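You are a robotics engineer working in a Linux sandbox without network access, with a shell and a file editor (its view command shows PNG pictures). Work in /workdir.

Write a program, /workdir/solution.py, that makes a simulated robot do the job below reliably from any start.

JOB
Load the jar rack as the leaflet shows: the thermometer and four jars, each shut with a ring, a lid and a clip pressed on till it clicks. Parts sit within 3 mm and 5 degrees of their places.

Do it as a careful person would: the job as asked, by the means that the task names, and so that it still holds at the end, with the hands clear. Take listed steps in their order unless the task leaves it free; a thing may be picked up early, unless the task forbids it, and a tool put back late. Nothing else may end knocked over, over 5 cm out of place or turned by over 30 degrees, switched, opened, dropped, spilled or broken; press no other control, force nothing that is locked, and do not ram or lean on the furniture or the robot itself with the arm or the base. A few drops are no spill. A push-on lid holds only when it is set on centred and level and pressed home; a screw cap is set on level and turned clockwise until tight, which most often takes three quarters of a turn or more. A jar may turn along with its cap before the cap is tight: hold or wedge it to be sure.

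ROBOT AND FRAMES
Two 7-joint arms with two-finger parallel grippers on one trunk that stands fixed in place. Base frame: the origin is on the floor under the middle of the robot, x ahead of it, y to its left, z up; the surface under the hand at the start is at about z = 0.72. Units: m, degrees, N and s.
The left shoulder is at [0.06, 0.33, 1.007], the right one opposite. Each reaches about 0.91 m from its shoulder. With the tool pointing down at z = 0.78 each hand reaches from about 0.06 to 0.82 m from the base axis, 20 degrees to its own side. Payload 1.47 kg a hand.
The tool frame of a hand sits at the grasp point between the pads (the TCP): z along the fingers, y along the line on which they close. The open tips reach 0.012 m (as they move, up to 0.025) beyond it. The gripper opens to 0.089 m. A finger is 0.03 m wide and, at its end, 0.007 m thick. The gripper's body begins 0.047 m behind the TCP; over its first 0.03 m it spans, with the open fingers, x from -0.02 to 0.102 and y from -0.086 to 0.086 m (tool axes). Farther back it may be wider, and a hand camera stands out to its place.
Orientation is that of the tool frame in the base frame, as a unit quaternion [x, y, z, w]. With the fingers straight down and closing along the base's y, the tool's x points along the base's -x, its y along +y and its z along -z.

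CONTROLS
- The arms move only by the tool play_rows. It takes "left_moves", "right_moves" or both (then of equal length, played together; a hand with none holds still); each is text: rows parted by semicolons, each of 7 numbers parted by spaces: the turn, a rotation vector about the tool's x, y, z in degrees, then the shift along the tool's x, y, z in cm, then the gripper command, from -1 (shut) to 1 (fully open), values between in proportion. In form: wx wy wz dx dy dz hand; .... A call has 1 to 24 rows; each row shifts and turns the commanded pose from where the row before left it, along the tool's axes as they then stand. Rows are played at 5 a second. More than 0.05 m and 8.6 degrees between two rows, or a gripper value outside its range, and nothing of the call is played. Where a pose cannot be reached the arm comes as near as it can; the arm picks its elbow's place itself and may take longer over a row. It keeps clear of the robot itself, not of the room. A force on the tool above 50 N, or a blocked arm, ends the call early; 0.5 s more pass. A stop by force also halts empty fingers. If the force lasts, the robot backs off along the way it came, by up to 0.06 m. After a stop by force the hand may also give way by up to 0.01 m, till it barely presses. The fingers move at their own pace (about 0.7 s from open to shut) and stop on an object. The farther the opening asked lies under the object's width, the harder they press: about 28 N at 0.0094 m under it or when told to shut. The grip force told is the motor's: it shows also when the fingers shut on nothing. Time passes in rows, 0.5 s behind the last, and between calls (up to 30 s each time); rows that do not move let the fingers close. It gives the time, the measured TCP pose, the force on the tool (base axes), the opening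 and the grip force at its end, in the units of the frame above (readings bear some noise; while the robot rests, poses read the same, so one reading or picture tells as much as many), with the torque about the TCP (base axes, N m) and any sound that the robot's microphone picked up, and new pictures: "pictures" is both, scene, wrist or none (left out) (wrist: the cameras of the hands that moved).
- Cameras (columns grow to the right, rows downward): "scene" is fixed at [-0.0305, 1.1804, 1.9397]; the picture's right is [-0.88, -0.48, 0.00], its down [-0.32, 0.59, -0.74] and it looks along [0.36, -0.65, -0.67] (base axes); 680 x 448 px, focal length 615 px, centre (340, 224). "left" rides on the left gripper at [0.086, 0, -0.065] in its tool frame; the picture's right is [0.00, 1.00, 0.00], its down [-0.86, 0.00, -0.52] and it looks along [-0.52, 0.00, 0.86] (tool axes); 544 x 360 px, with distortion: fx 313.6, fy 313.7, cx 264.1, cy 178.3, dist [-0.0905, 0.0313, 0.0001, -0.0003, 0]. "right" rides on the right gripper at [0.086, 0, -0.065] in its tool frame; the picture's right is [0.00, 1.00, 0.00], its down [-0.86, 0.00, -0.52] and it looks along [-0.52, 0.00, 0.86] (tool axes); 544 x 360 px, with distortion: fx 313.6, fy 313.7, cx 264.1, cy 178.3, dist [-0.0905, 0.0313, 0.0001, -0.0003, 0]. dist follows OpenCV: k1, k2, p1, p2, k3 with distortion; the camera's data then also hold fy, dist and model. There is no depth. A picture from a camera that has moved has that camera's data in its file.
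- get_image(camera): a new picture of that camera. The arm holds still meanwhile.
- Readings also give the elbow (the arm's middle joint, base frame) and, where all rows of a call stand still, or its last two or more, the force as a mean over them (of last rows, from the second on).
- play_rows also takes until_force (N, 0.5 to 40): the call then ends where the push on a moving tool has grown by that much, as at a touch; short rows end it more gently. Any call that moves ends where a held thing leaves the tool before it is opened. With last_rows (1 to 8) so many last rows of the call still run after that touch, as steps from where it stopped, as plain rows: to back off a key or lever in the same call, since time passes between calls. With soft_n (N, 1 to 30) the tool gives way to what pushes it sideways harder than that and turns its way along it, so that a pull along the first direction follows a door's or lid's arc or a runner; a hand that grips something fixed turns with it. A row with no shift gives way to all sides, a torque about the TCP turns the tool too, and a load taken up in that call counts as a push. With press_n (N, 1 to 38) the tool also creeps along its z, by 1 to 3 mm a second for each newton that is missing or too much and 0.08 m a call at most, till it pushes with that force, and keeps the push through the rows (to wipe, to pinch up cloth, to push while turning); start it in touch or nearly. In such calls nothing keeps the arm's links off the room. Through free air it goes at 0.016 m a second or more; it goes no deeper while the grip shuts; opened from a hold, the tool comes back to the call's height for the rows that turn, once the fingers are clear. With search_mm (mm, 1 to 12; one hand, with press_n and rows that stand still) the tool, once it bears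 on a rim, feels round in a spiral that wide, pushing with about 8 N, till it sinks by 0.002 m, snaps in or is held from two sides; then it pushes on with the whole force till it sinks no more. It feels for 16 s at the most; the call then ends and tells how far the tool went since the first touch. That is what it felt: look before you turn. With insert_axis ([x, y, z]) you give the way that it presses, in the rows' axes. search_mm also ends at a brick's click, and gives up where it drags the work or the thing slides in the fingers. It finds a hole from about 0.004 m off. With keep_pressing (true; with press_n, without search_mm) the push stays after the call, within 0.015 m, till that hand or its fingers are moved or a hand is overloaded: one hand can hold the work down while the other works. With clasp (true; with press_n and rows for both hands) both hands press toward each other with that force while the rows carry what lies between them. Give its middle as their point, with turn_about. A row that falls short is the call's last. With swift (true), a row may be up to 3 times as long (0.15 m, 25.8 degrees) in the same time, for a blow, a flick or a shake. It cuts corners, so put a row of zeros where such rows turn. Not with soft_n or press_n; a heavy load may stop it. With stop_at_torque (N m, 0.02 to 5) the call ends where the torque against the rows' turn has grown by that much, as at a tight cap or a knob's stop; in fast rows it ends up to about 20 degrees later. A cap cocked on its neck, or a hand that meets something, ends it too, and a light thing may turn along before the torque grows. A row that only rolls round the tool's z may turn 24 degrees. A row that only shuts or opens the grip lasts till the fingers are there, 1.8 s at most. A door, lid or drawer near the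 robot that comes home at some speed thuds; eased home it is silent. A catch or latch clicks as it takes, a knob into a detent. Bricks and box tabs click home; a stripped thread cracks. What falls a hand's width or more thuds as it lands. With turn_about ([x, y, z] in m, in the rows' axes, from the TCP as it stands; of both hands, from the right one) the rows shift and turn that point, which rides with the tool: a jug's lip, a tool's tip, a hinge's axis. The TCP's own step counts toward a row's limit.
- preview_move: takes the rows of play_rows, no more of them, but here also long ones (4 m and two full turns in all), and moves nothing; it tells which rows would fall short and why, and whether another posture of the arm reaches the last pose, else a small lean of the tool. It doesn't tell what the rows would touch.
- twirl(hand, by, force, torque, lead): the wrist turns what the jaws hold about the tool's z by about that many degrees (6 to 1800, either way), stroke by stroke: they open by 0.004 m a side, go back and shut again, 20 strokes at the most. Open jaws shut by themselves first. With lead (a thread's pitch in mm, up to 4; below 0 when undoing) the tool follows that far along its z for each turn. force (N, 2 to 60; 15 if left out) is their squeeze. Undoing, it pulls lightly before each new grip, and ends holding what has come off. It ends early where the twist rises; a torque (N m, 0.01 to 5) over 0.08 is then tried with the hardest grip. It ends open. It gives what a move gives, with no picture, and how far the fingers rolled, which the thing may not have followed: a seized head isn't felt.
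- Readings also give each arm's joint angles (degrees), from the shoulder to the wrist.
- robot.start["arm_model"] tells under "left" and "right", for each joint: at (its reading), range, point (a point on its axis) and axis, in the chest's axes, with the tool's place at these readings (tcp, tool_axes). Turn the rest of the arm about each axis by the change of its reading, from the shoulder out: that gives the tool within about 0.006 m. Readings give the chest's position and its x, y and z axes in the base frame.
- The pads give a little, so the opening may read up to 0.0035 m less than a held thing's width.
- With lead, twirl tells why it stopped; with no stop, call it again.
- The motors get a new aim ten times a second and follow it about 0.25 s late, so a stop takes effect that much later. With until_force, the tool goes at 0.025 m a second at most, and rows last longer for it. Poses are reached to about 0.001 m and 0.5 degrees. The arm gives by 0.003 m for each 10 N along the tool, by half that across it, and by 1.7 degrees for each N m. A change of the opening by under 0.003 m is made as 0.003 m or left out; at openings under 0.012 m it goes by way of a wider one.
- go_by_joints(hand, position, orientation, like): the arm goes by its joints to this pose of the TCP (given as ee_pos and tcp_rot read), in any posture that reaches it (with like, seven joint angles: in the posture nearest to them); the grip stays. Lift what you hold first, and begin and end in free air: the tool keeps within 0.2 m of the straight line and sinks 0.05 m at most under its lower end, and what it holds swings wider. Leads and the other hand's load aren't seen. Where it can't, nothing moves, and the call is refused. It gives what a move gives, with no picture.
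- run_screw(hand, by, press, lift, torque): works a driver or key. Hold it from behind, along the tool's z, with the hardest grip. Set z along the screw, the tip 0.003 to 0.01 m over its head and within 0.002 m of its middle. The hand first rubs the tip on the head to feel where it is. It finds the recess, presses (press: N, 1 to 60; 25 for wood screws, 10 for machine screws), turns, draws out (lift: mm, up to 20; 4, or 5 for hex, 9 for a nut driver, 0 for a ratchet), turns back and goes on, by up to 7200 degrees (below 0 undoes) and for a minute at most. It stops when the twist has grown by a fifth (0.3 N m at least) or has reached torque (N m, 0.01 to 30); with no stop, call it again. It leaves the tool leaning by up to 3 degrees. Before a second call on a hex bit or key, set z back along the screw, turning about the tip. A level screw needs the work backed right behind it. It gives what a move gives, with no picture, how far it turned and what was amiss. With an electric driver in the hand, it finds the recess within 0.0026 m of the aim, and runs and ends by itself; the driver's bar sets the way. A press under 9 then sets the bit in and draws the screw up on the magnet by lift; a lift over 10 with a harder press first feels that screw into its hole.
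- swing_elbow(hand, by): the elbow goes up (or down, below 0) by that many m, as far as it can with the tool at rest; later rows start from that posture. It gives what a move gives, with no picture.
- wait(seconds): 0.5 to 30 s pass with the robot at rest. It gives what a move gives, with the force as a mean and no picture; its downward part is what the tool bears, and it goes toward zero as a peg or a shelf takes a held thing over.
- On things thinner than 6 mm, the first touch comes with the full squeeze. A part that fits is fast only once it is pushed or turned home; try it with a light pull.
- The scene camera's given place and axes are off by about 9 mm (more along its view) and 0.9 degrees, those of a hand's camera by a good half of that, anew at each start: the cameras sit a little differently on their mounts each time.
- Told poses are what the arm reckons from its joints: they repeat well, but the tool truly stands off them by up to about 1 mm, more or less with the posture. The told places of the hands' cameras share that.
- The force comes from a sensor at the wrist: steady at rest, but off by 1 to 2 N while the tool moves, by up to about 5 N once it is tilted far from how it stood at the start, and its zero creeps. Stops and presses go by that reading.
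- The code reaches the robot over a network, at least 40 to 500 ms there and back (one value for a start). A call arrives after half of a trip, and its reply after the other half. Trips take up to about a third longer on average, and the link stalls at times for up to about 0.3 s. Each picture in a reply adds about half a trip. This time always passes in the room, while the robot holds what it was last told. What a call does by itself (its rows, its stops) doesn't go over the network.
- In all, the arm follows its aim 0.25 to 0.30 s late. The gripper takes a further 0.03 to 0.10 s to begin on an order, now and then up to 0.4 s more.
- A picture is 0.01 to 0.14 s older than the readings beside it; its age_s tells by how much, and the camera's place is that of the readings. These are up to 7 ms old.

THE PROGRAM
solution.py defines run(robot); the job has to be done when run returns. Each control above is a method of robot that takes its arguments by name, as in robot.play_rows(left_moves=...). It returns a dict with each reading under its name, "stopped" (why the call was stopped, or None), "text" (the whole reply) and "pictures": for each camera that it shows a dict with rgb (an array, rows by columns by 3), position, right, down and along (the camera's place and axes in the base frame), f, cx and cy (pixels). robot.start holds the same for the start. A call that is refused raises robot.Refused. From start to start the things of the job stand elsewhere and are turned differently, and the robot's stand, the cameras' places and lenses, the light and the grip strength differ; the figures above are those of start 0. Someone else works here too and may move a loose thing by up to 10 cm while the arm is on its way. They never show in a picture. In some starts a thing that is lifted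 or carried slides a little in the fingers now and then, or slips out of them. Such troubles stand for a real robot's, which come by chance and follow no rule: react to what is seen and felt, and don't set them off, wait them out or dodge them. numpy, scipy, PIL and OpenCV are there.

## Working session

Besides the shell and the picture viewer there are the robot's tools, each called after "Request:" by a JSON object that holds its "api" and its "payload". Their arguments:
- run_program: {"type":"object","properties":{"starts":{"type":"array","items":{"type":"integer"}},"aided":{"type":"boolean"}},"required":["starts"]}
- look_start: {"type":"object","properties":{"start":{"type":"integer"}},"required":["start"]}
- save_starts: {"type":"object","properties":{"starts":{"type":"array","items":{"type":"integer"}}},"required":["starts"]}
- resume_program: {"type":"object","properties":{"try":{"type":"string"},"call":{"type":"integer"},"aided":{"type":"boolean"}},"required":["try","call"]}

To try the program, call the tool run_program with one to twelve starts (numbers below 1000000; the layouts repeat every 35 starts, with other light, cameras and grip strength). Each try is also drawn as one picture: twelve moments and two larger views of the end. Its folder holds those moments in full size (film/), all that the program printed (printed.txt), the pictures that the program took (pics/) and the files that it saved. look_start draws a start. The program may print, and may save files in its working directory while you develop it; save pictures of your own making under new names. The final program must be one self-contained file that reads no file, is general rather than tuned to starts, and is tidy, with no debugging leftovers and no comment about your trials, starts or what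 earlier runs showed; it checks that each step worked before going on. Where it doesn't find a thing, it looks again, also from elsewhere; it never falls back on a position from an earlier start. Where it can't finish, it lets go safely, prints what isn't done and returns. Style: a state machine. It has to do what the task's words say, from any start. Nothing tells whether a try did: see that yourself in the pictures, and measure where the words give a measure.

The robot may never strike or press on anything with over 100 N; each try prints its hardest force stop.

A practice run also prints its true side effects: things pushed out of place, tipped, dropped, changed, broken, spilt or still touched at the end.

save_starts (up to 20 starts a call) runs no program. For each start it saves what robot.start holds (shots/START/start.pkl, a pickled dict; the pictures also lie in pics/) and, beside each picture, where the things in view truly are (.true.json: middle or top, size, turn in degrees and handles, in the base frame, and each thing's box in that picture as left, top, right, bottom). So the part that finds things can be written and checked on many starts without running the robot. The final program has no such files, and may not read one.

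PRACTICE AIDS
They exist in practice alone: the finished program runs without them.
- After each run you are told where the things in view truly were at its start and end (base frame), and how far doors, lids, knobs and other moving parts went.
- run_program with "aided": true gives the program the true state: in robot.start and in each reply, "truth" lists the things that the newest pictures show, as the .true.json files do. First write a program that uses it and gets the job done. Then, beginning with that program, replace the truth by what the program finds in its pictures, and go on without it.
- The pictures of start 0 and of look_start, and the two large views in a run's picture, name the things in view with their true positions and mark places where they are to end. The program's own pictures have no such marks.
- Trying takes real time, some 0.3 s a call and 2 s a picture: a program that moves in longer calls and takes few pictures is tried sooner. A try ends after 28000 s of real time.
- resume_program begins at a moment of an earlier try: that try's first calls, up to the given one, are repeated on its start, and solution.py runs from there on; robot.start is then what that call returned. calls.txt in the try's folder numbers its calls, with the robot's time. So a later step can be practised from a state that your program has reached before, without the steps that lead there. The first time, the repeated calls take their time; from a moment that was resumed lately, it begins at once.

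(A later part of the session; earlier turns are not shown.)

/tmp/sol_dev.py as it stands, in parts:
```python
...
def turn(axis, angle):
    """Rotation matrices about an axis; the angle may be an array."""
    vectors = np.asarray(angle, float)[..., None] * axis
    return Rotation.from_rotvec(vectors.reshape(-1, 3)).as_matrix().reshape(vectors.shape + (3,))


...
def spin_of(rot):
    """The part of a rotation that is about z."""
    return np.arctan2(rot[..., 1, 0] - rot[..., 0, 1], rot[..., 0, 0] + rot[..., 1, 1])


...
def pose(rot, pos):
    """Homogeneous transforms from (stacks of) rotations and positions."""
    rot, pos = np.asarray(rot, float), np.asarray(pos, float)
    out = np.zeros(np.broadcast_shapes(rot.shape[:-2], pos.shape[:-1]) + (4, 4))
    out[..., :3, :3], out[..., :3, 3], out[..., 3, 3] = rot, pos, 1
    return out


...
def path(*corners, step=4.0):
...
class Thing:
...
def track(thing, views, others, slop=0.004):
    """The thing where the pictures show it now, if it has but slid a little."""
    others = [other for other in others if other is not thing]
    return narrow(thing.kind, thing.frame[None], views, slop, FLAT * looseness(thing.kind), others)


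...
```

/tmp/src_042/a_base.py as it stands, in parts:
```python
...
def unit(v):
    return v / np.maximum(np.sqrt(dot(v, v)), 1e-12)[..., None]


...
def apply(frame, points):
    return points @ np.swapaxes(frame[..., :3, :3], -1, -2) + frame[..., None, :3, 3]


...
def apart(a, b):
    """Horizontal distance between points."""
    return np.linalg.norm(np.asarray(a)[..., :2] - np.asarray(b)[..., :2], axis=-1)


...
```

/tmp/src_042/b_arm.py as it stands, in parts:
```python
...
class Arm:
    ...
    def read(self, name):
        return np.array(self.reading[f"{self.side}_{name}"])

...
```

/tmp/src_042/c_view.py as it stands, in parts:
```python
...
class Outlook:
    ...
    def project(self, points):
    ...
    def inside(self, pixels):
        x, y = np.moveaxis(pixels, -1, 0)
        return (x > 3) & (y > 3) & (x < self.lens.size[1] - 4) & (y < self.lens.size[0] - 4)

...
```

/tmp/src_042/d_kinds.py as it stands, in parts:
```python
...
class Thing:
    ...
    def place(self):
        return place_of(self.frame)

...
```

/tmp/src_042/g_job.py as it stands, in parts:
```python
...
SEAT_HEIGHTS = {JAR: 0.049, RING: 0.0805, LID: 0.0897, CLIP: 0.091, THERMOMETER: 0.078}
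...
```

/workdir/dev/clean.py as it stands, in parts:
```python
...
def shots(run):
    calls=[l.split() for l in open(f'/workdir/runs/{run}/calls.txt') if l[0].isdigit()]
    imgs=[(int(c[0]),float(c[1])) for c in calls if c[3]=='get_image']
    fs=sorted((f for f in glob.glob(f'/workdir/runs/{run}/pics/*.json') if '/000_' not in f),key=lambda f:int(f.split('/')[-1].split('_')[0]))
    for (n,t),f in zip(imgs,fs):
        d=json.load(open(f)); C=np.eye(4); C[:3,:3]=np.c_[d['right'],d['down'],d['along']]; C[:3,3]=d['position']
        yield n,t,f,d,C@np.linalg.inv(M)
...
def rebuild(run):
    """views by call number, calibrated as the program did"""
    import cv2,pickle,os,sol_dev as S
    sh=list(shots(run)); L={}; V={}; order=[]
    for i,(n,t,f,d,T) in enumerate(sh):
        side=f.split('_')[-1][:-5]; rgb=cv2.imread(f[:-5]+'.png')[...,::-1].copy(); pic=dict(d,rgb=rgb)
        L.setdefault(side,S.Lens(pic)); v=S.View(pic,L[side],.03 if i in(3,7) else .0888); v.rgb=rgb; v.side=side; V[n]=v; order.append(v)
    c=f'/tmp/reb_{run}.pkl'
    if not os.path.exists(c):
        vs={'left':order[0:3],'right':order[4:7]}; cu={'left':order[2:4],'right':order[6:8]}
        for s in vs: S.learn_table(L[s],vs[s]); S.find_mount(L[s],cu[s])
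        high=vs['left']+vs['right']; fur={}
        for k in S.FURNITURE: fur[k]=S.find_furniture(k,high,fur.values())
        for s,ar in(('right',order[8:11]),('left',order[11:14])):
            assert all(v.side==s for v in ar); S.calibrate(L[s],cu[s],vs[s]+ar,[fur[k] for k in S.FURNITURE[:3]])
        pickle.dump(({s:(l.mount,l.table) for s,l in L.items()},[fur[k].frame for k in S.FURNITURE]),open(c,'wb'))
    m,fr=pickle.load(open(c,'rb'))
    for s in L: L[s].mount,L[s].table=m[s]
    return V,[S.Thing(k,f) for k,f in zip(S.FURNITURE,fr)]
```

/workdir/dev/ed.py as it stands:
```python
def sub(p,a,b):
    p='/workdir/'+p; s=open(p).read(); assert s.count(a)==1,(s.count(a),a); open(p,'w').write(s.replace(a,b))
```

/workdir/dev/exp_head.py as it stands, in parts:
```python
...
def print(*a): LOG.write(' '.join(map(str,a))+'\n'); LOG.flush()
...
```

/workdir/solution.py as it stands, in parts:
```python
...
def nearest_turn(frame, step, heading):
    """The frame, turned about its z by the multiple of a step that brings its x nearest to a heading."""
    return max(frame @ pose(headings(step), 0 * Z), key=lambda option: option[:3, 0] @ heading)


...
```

View /workdir/out/end042.png

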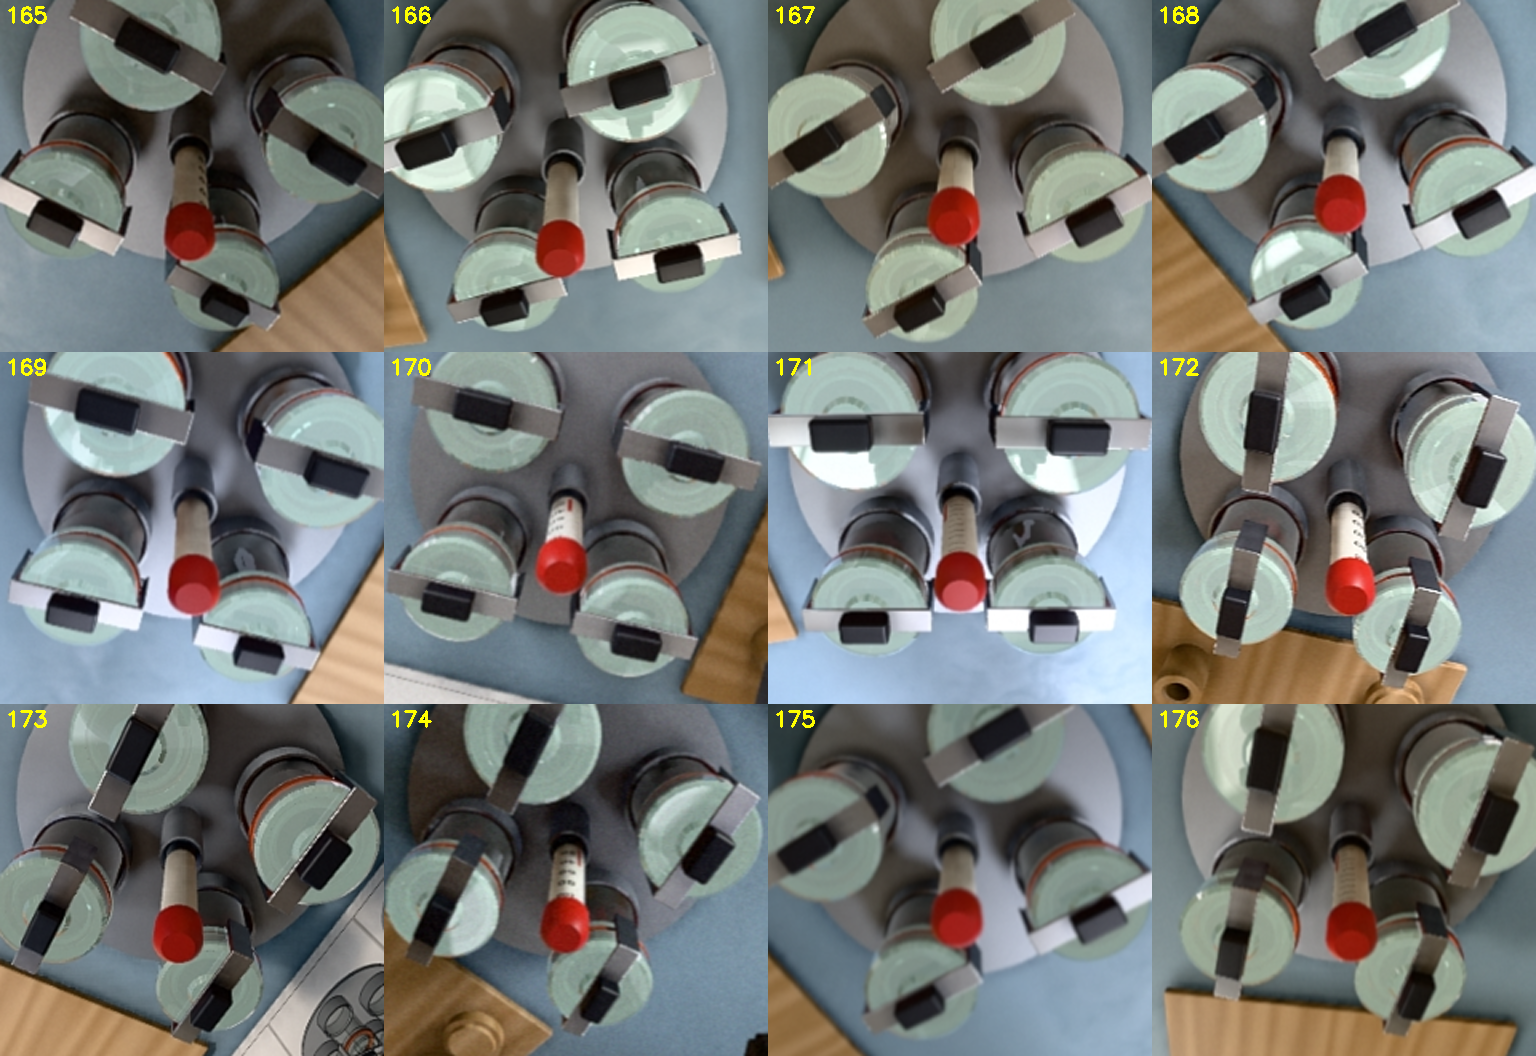

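View /workdir/out/scene042.png

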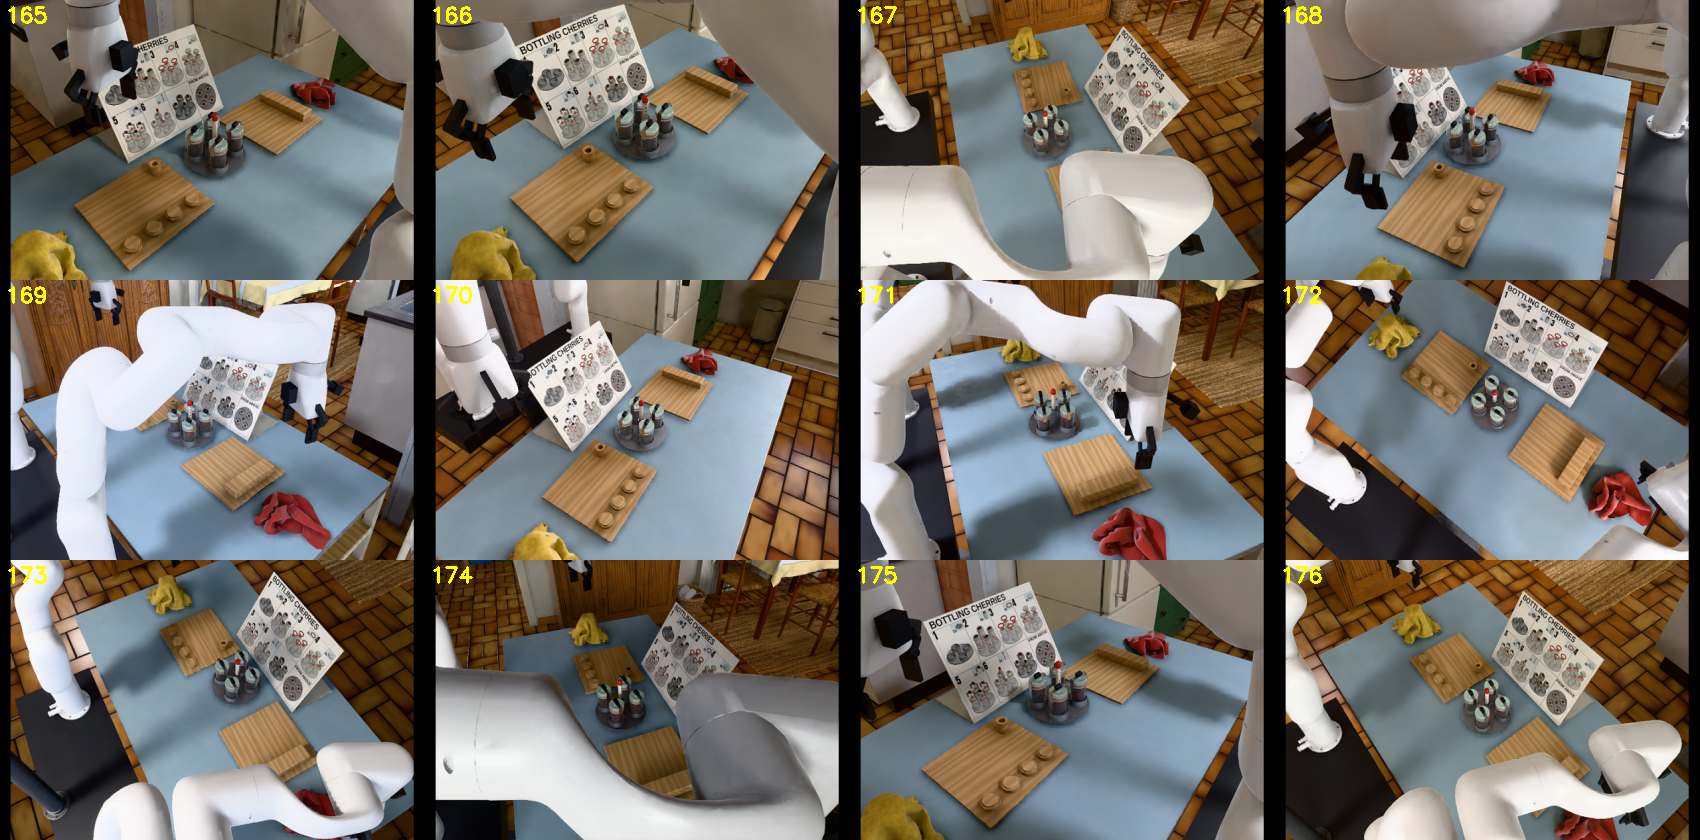

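```bash
cd /workdir; cp solution.py dev/sol_dev.py 2>/dev/null; cat > /tmp/chk.py <<'E'
import sys; sys.path.insert(0,'/workdir/dev')
import numpy as np, sol_dev as S
from clean import rebuild
T={165:((629,159,-80),[(581,193),(596,108),(664,209),(680,124)],[(680,124),(663,208),(597,108),(582,194),(581,193),(596,107),(664,208),(680,125),(629,159)]),
166:((635,62,-83),[(599,14),(588,99),(673,111),(682,24)],[(682,24),(599,15),(589,99),(674,111),(600,14),(588,100),(673,111),(635,63)]),
167:((587,61,-171),[(537,98),(623,109),(636,25),(552,12)],[(537,98),(636,25),(553,12),(623,109),(587,62)]),
168:((661,20,-93),[(701,-25),(622,66),(707,61),(615,-20)],[(615,-20),(700,-24),(706,61),(623,66),(614,-19),(701,-25),(662,20)]),
169:((640,53,-86),[(593,92),(680,99),(686,13),(599,7)],[(599,7),(686,13),(593,93),(679,99),(681,99),(598,7),(640,54)]),
170:((671,-73,94),[(711,-28),(717,-112),(632,-119),(626,-33)],[(625,-33),(631,-119),(711,-27),(716,-112),(711,-29),(671,-73)]),
171:((584,60,-102),[(636,93),(552,111),(617,9),(534,28)],[(637,93),(617,9),(553,111),(535,28),(536,27),(583,60)]),
172:((618,79,-89),[(576,36),(660,124),(575,122),(662,37)],[(662,38),(661,124),(575,122),(576,36),(618,79)]),
173:((653,121,-93),[(697,162),(611,165),(694,75),(607,80)],[(693,76),(696,163),(612,165),(606,80),(697,163),(653,121)]),
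174:((601,163,12),[(549,196),(633,215),(569,111),(651,129)],[(570,111),(633,216),(548,196),(548,195),(652,128),(600,163)]),
175:((650,-6,-94),[(611,41),(604,-47),(697,34),(690,-53)],[(697,35),(696,34),(611,42),(603,-47),(690,-52),(649,-6)]),
176:((603,63,-7),[(640,15),(565,110),(651,100),(555,26)],[(652,100),(556,26),(639,15),(554,27),(565,111),(603,63)])}
for s in map(int,sys.argv[1:]):
    (x,y,a),jars,rest=T[s]; R=S.turn(S.Z,np.radians(a)); seats=np.r_[S.CUPS,[[0,0]]]@R[:2,:2].T+(x,y)
    off=[np.linalg.norm(seats-p,axis=1).min() for p in jars+rest]
    V,fur=rebuild(f'042_start{s}'); v=V[max(V)]; out=[]
    for j in jars:
        f=S.nearest_turn(S.pose(R,(j[0]/1000,j[1]/1000,.811)),90,S.Y); t=S.track(S.Thing(S.CLIP,f),[v],[])
        out.append('%+.1f(%.2f)'%(np.degrees(S.spin_of(f[:3,:3].T@t.frame[:3,:3])),t.score))
    print(s,'worst listed offset %.1f mm'%max(off),'clip turn',*out,flush=True)
E
(OMP_NUM_THREADS=1 python /tmp/chk.py 165 166 167 168 169 170 > /tmp/c1 2>&1 & OMP_NUM_THREADS=1 python /tmp/chk.py 171 172 173 174 175 176 > /tmp/c2 2>&1; wait); cat /tmp/c1 /tmp/c2
echo; grep -n "#" solution.py; grep -n -i "trial\|debug\|todo\|earlier\|practice\|print(" solution.py; cmp solution.py runs/042_start165/solution.py && echo "solution.py is the tried file"; cat runs/042_start*/printed.txt | sort | uniq -c
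```

```text
165 worst listed offset 3.1 mm clip turn +0.5(0.47) +0.4(0.37) +2.6(0.50) +0.8(0.52)
166 worst listed offset 2.4 mm clip turn -2.5(0.54) +0.5(0.41) +1.5(0.51) +0.6(0.48)
167 worst listed offset 1.8 mm clip turn +1.7(0.50) +1.4(0.57) +1.4(0.40) +1.0(0.46)
168 worst listed offset 2.8 mm clip turn -0.6(0.50) -0.2(0.50) -0.6(0.56) +0.1(0.57)
169 worst listed offset 2.1 mm clip turn +1.0(0.45) +0.1(0.38) -0.1(0.40) -0.2(0.41)
170 worst listed offset 1.9 mm clip turn -0.2(0.41) -1.2(0.40) -1.1(0.38) -0.4(0.45)
Traceback (most recent call last):
  File "/tmp/chk.py", line 19, in <module>
    V,fur=rebuild(f'042_start{s}'); v=V[max(V)]; out=[]
          ~~~~~~~^^^^^^^^^^^^^^^^^
  File "/workdir/dev/clean.py", line 30, in rebuild
    assert all(v.side==s for v in ar); S.calibrate(L[s],cu[s],vs[s]+ar,[fur[k] for k in S.FURNITURE[:3]])
           ~~~^^^^^^^^^^^^^^^^^^^^^^^
AssertionError

119:# ---------------------------------------------------------------- the arms
289:# ---------------------------------------------------------------- solids and outlines
441:# ---------------------------------------------------------------- pictures
583:# ---------------------------------------------------------------- the things of the job
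768:# ---------------------------------------------------------------- finding things in pictures
1138:# ---------------------------------------------------------------- room for the hand
1257:# ---------------------------------------------------------------- grips
1476:# ---------------------------------------------------------------- what is where
1595:# ---------------------------------------------------------------- moving and looking
1829:# ---------------------------------------------------------------- the state machine
1847:                print(f"Trouble: {trouble}.")
1850:        print(f"Not done: {', '.join(self.bench.undone)}." if self.bench.undone else "The rack is loaded.")
solution.py is the tried file
     12 The rack is loaded.
      1 Trouble: the clip does not lie as it should.
      1 Trouble: the clip slipped out of the fingers.
      1 Trouble: the fingers did not close on the lid.
      1 Trouble: the fingers met something on their way down to the jar.
      1 Trouble: the fingers met something on their way down to the lid.
      3 Trouble: the jar slipped out of the fingers.
      1 Trouble: the lid slipped out of the fingers.
      6 Trouble: the ring slipped out of the fingers.
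```

```bash
cd /workdir; cat > /tmp/chk2.py <<'E'
import re,numpy as np
src=open('/tmp/chk.py').read(); exec(src[:src.index('for s in map')])
J=[];Rr=[];rel=[];rad=[]
for s,((x,y,a),jars,rest) in T.items():
    R=S.turn(S.Z,np.radians(a)); seats=np.r_[S.CUPS,[[0,0]]]@R[:2,:2].T+(x,y)
    jo=[]
    for p in jars:
        k=np.linalg.norm(seats-p,axis=1).argmin(); d=np.array(p)-seats[k]; jo.append(np.linalg.norm(d)); rad.append(d@S.unit(seats[k]-(x,y)))
    ro=[np.linalg.norm(seats-p,axis=1).min() for p in rest[:-1]]; re_=[np.linalg.norm(np.array(jars)-p,axis=1).min() for p in rest[:-1]]
    print(s,'jar/cup',np.round(jo,1),'ring,lid/jar max %.1f'%max(re_),'ring,lid/cup max %.1f'%max(ro),'thermo %.1f'%np.linalg.norm(seats[4]-rest[-1])); J+=jo; Rr+=ro
print('jar rms %.2f'%np.sqrt(np.mean(np.square(J))),'mean radial %.2f'%np.mean(rad),np.percentile(J,[25,50,75,95,100]).round(1),'ring/lid',np.percentile(Rr,[50,75,95,100]).round(1))
rng=np.random.default_rng(0); n=100000
noise=rng.uniform(-.5,.5,(n,2))+rng.uniform(-.5,.5,(n,2))+np.c_[rng.uniform(-.53,.53,n),np.zeros(n)]@S.turn(S.Z,.78)[:2,:2]
for play in (1.1,1.5,2.0):
    t=rng.uniform(0,6.3,n); print('every jar at the wall with play',play,np.percentile(np.linalg.norm(noise+play*np.c_[np.cos(t),np.sin(t)],axis=1),[25,50,75,95,99]).round(1))
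E
python /tmp/chk2.py; python dev/clean.py 042_start171 0 140
```

```text
165 jar/cup [2.  2.2 0.2 1.2] ring,lid/jar max 1.4 ring,lid/cup max 3.1 thermo 0.0
166 jar/cup [1.4 1.  1.2 1.1] ring,lid/jar max 1.0 ring,lid/cup max 2.4 thermo 1.0
167 jar/cup [1.5 1.2 0.3 0.8] ring,lid/jar max 1.0 ring,lid/cup max 1.8 thermo 1.0
168 jar/cup [0.7 1.9 0.9 1.1] ring,lid/jar max 1.4 ring,lid/cup max 2.8 thermo 1.0
169 jar/cup [1.4 0.1 0.1 1.1] ring,lid/jar max 1.0 ring,lid/cup max 2.1 thermo 1.0
170 jar/cup [0.9 0.9 0.9 0.9] ring,lid/jar max 1.0 ring,lid/cup max 1.9 thermo 0.0
171 jar/cup [1.  1.1 0.1 1.5] ring,lid/jar max 2.2 ring,lid/cup max 3.0 thermo 1.0
172 jar/cup [0.8 1.3 1.1 0.4] ring,lid/jar max 1.0 ring,lid/cup max 1.5 thermo 0.0
173 jar/cup [1.2 1.8 0.9 0.9] ring,lid/jar max 1.4 ring,lid/cup max 2.6 thermo 0.0
174 jar/cup [1.  1.5 1.5 1.3] ring,lid/jar max 1.4 ring,lid/cup max 2.3 thermo 1.0
175 jar/cup [1.4 1.1 1.1 1.1] ring,lid/jar max 1.0 ring,lid/cup max 2.3 thermo 1.0
176 jar/cup [0.4 1.1 0.4 0.4] ring,lid/jar max 1.4 ring,lid/cup max 1.8 thermo 0.0
jar rms 1.14 mean radial -0.01 [0.8 1.1 1.3 1.8 2.2] ring/lid [1.5 2.  2.8 3.1]
every jar at the wall with play 1.1 [0.9 1.2 1.5 1.9 2.2]
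every jar at the wall with play 1.5 [1.3 1.6 1.9 2.3 2.6]
every jar at the wall with play 2.0 [1.7 2.1 2.4 2.8 3.1]
#6 t18 008_l (501 320 1104) L43 | #8 t21 011_l (704 319 1107) L22 | #10 t24 013_l (628 73 1097) L34 | #12 t26 016_l (628 73 1097) L34
#16 t35 021_r (501 -320 1104) L43 | #18 t38 024_r (705 -319 1108) L22 | #20 t41 026_r (628 -73 1098) L34 | #22 t43 029_r (628 -73 1098) L34
#29 t69 038_l (477 296 1102) L46 | #31 t72 041_l (680 296 1104) L25 | #33 t75 043_l (603 50 1097) L37 | #35 t77 046_l (604 50 1097) L37
#39 t86 051_r (478 -344 1103) L46 | #41 t89 054_r (681 -343 1104) L26 | #43 t92 056_r (605 -98 1095) L38 | #45 t94 059_r (605 -98 1095) L38
#48 t116 063_r (611 22 949) L17 | #50 t120 065_r (511 124 930) L27 | #53 t127 069_r (524 -50 916) L10 | #56 t136 073_l (648 117 936) L13
```

```bash
cd /workdir; python - <<'E'
import sys; sys.path.insert(0,'/workdir/dev')
from ed import sub
sub('dev/clean.py',"    sh=list(shots(run)); L={}; V={}; order=[]\n","    sh=list(shots(run)); L={}; V={}; order=[]\n    if 'left' in sh[8][2]: sh=sh[8:]\n")
E
cat > /tmp/chk3.py <<'E'
src=open('/tmp/chk.py').read(); exec(src[:src.index('for s in map')])
from clean import shots
for s in map(int,sys.argv[1:]):
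    (x,y,a),jars,rest=T[s]; R=S.turn(S.Z,np.radians(a)); V,fur=rebuild(f'042_start{s}')
    rack=S.Thing(S.RACK,S.pose(R,(x/1000,y/1000,.72)))
    mk=lambda k,j:S.Thing(k,S.nearest_turn(S.pose(R,(j[0]/1000,j[1]/1000,.72+S.SEAT_HEIGHTS[k])),90,S.Y))
    stack=lambda ks:[mk(k,j) for j in jars for k in ks]
    res={}
    for n,v in V.items():
        if n<100 or S.unit(v.eye-rack.place-.09*S.Z)[2]<.8 or not v.inside(v.project(rack.place[None]+.05*S.Z))[0]: continue
        r=S.track(rack,[v],stack([S.JAR,S.LID]))
        if r.score<.3: continue
        r.frame=S.nearest_turn(r.frame,90,R[:,0]); seats=S.apply(r.frame,np.c_[S.CUPS/1000,np.zeros(4)])
        for i,j in enumerate(jars):
            for k in (S.RING,S.LID):
                t=S.track(mk(k,j),[v],[],.003)
                if t.score>.45:
                    d=t.place-seats[np.argmin(S.apart(seats,t.place))]; res.setdefault((i,k.name),[]).append(1000*d[:2])
    print(s,'offset from the cup (mm, pictures):',*['%s%d %.1f(%d)'%(k,i,np.linalg.norm(np.median(d,0)),len(d)) for (i,k),d in sorted(res.items())],flush=True)
E
(OMP_NUM_THREADS=1 python /tmp/chk3.py 165 168 173 171 > /tmp/c1 2>&1 & OMP_NUM_THREADS=1 python /tmp/chk.py 171 172 173 174 175 176 > /tmp/c2 2>&1; wait); cat /tmp/c1 /tmp/c2
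```

```text
165 offset from the cup (mm, pictures): lid0 0.3(3) ring0 0.5(10) lid1 1.6(2) ring1 0.9(8) lid2 0.5(1) ring2 0.6(6) lid3 0.6(1) ring3 1.0(4)
168 offset from the cup (mm, pictures): lid0 1.3(6) ring0 0.4(6) lid1 1.0(3) ring1 1.2(6) lid2 1.3(5) ring2 1.1(7) lid3 0.2(1) ring3 0.7(4)
173 offset from the cup (mm, pictures): lid0 1.4(3) ring0 1.6(5) lid1 1.1(4) ring1 0.2(7) lid2 0.9(4) ring2 1.3(6) lid3 1.2(2) ring3 2.1(5)
171 offset from the cup (mm, pictures): ring0 1.3(4) ring1 1.2(5) ring2 1.2(1) lid3 1.7(2) ring3 1.5(1)
171 worst listed offset 3.0 mm clip turn +0.9(0.49) +0.0(0.51) -0.8(0.47) -0.5(0.46)
172 worst listed offset 1.5 mm clip turn -0.2(0.48) -2.3(0.64) +0.7(0.55) +1.2(0.48)
173 worst listed offset 2.6 mm clip turn -0.9(0.44) +1.7(0.64) +3.0(0.41) +0.5(0.60)
174 worst listed offset 2.3 mm clip turn +4.1(0.41) +1.2(0.63) +0.9(0.44) +2.5(0.57)
175 worst listed offset 2.3 mm clip turn -0.1(0.31) -0.6(0.38) +0.3(0.39) +0.0(0.39)
176 worst listed offset 1.8 mm clip turn +0.3(0.41) +0.4(0.43) +0.5(0.46) -0.1(0.47)
```

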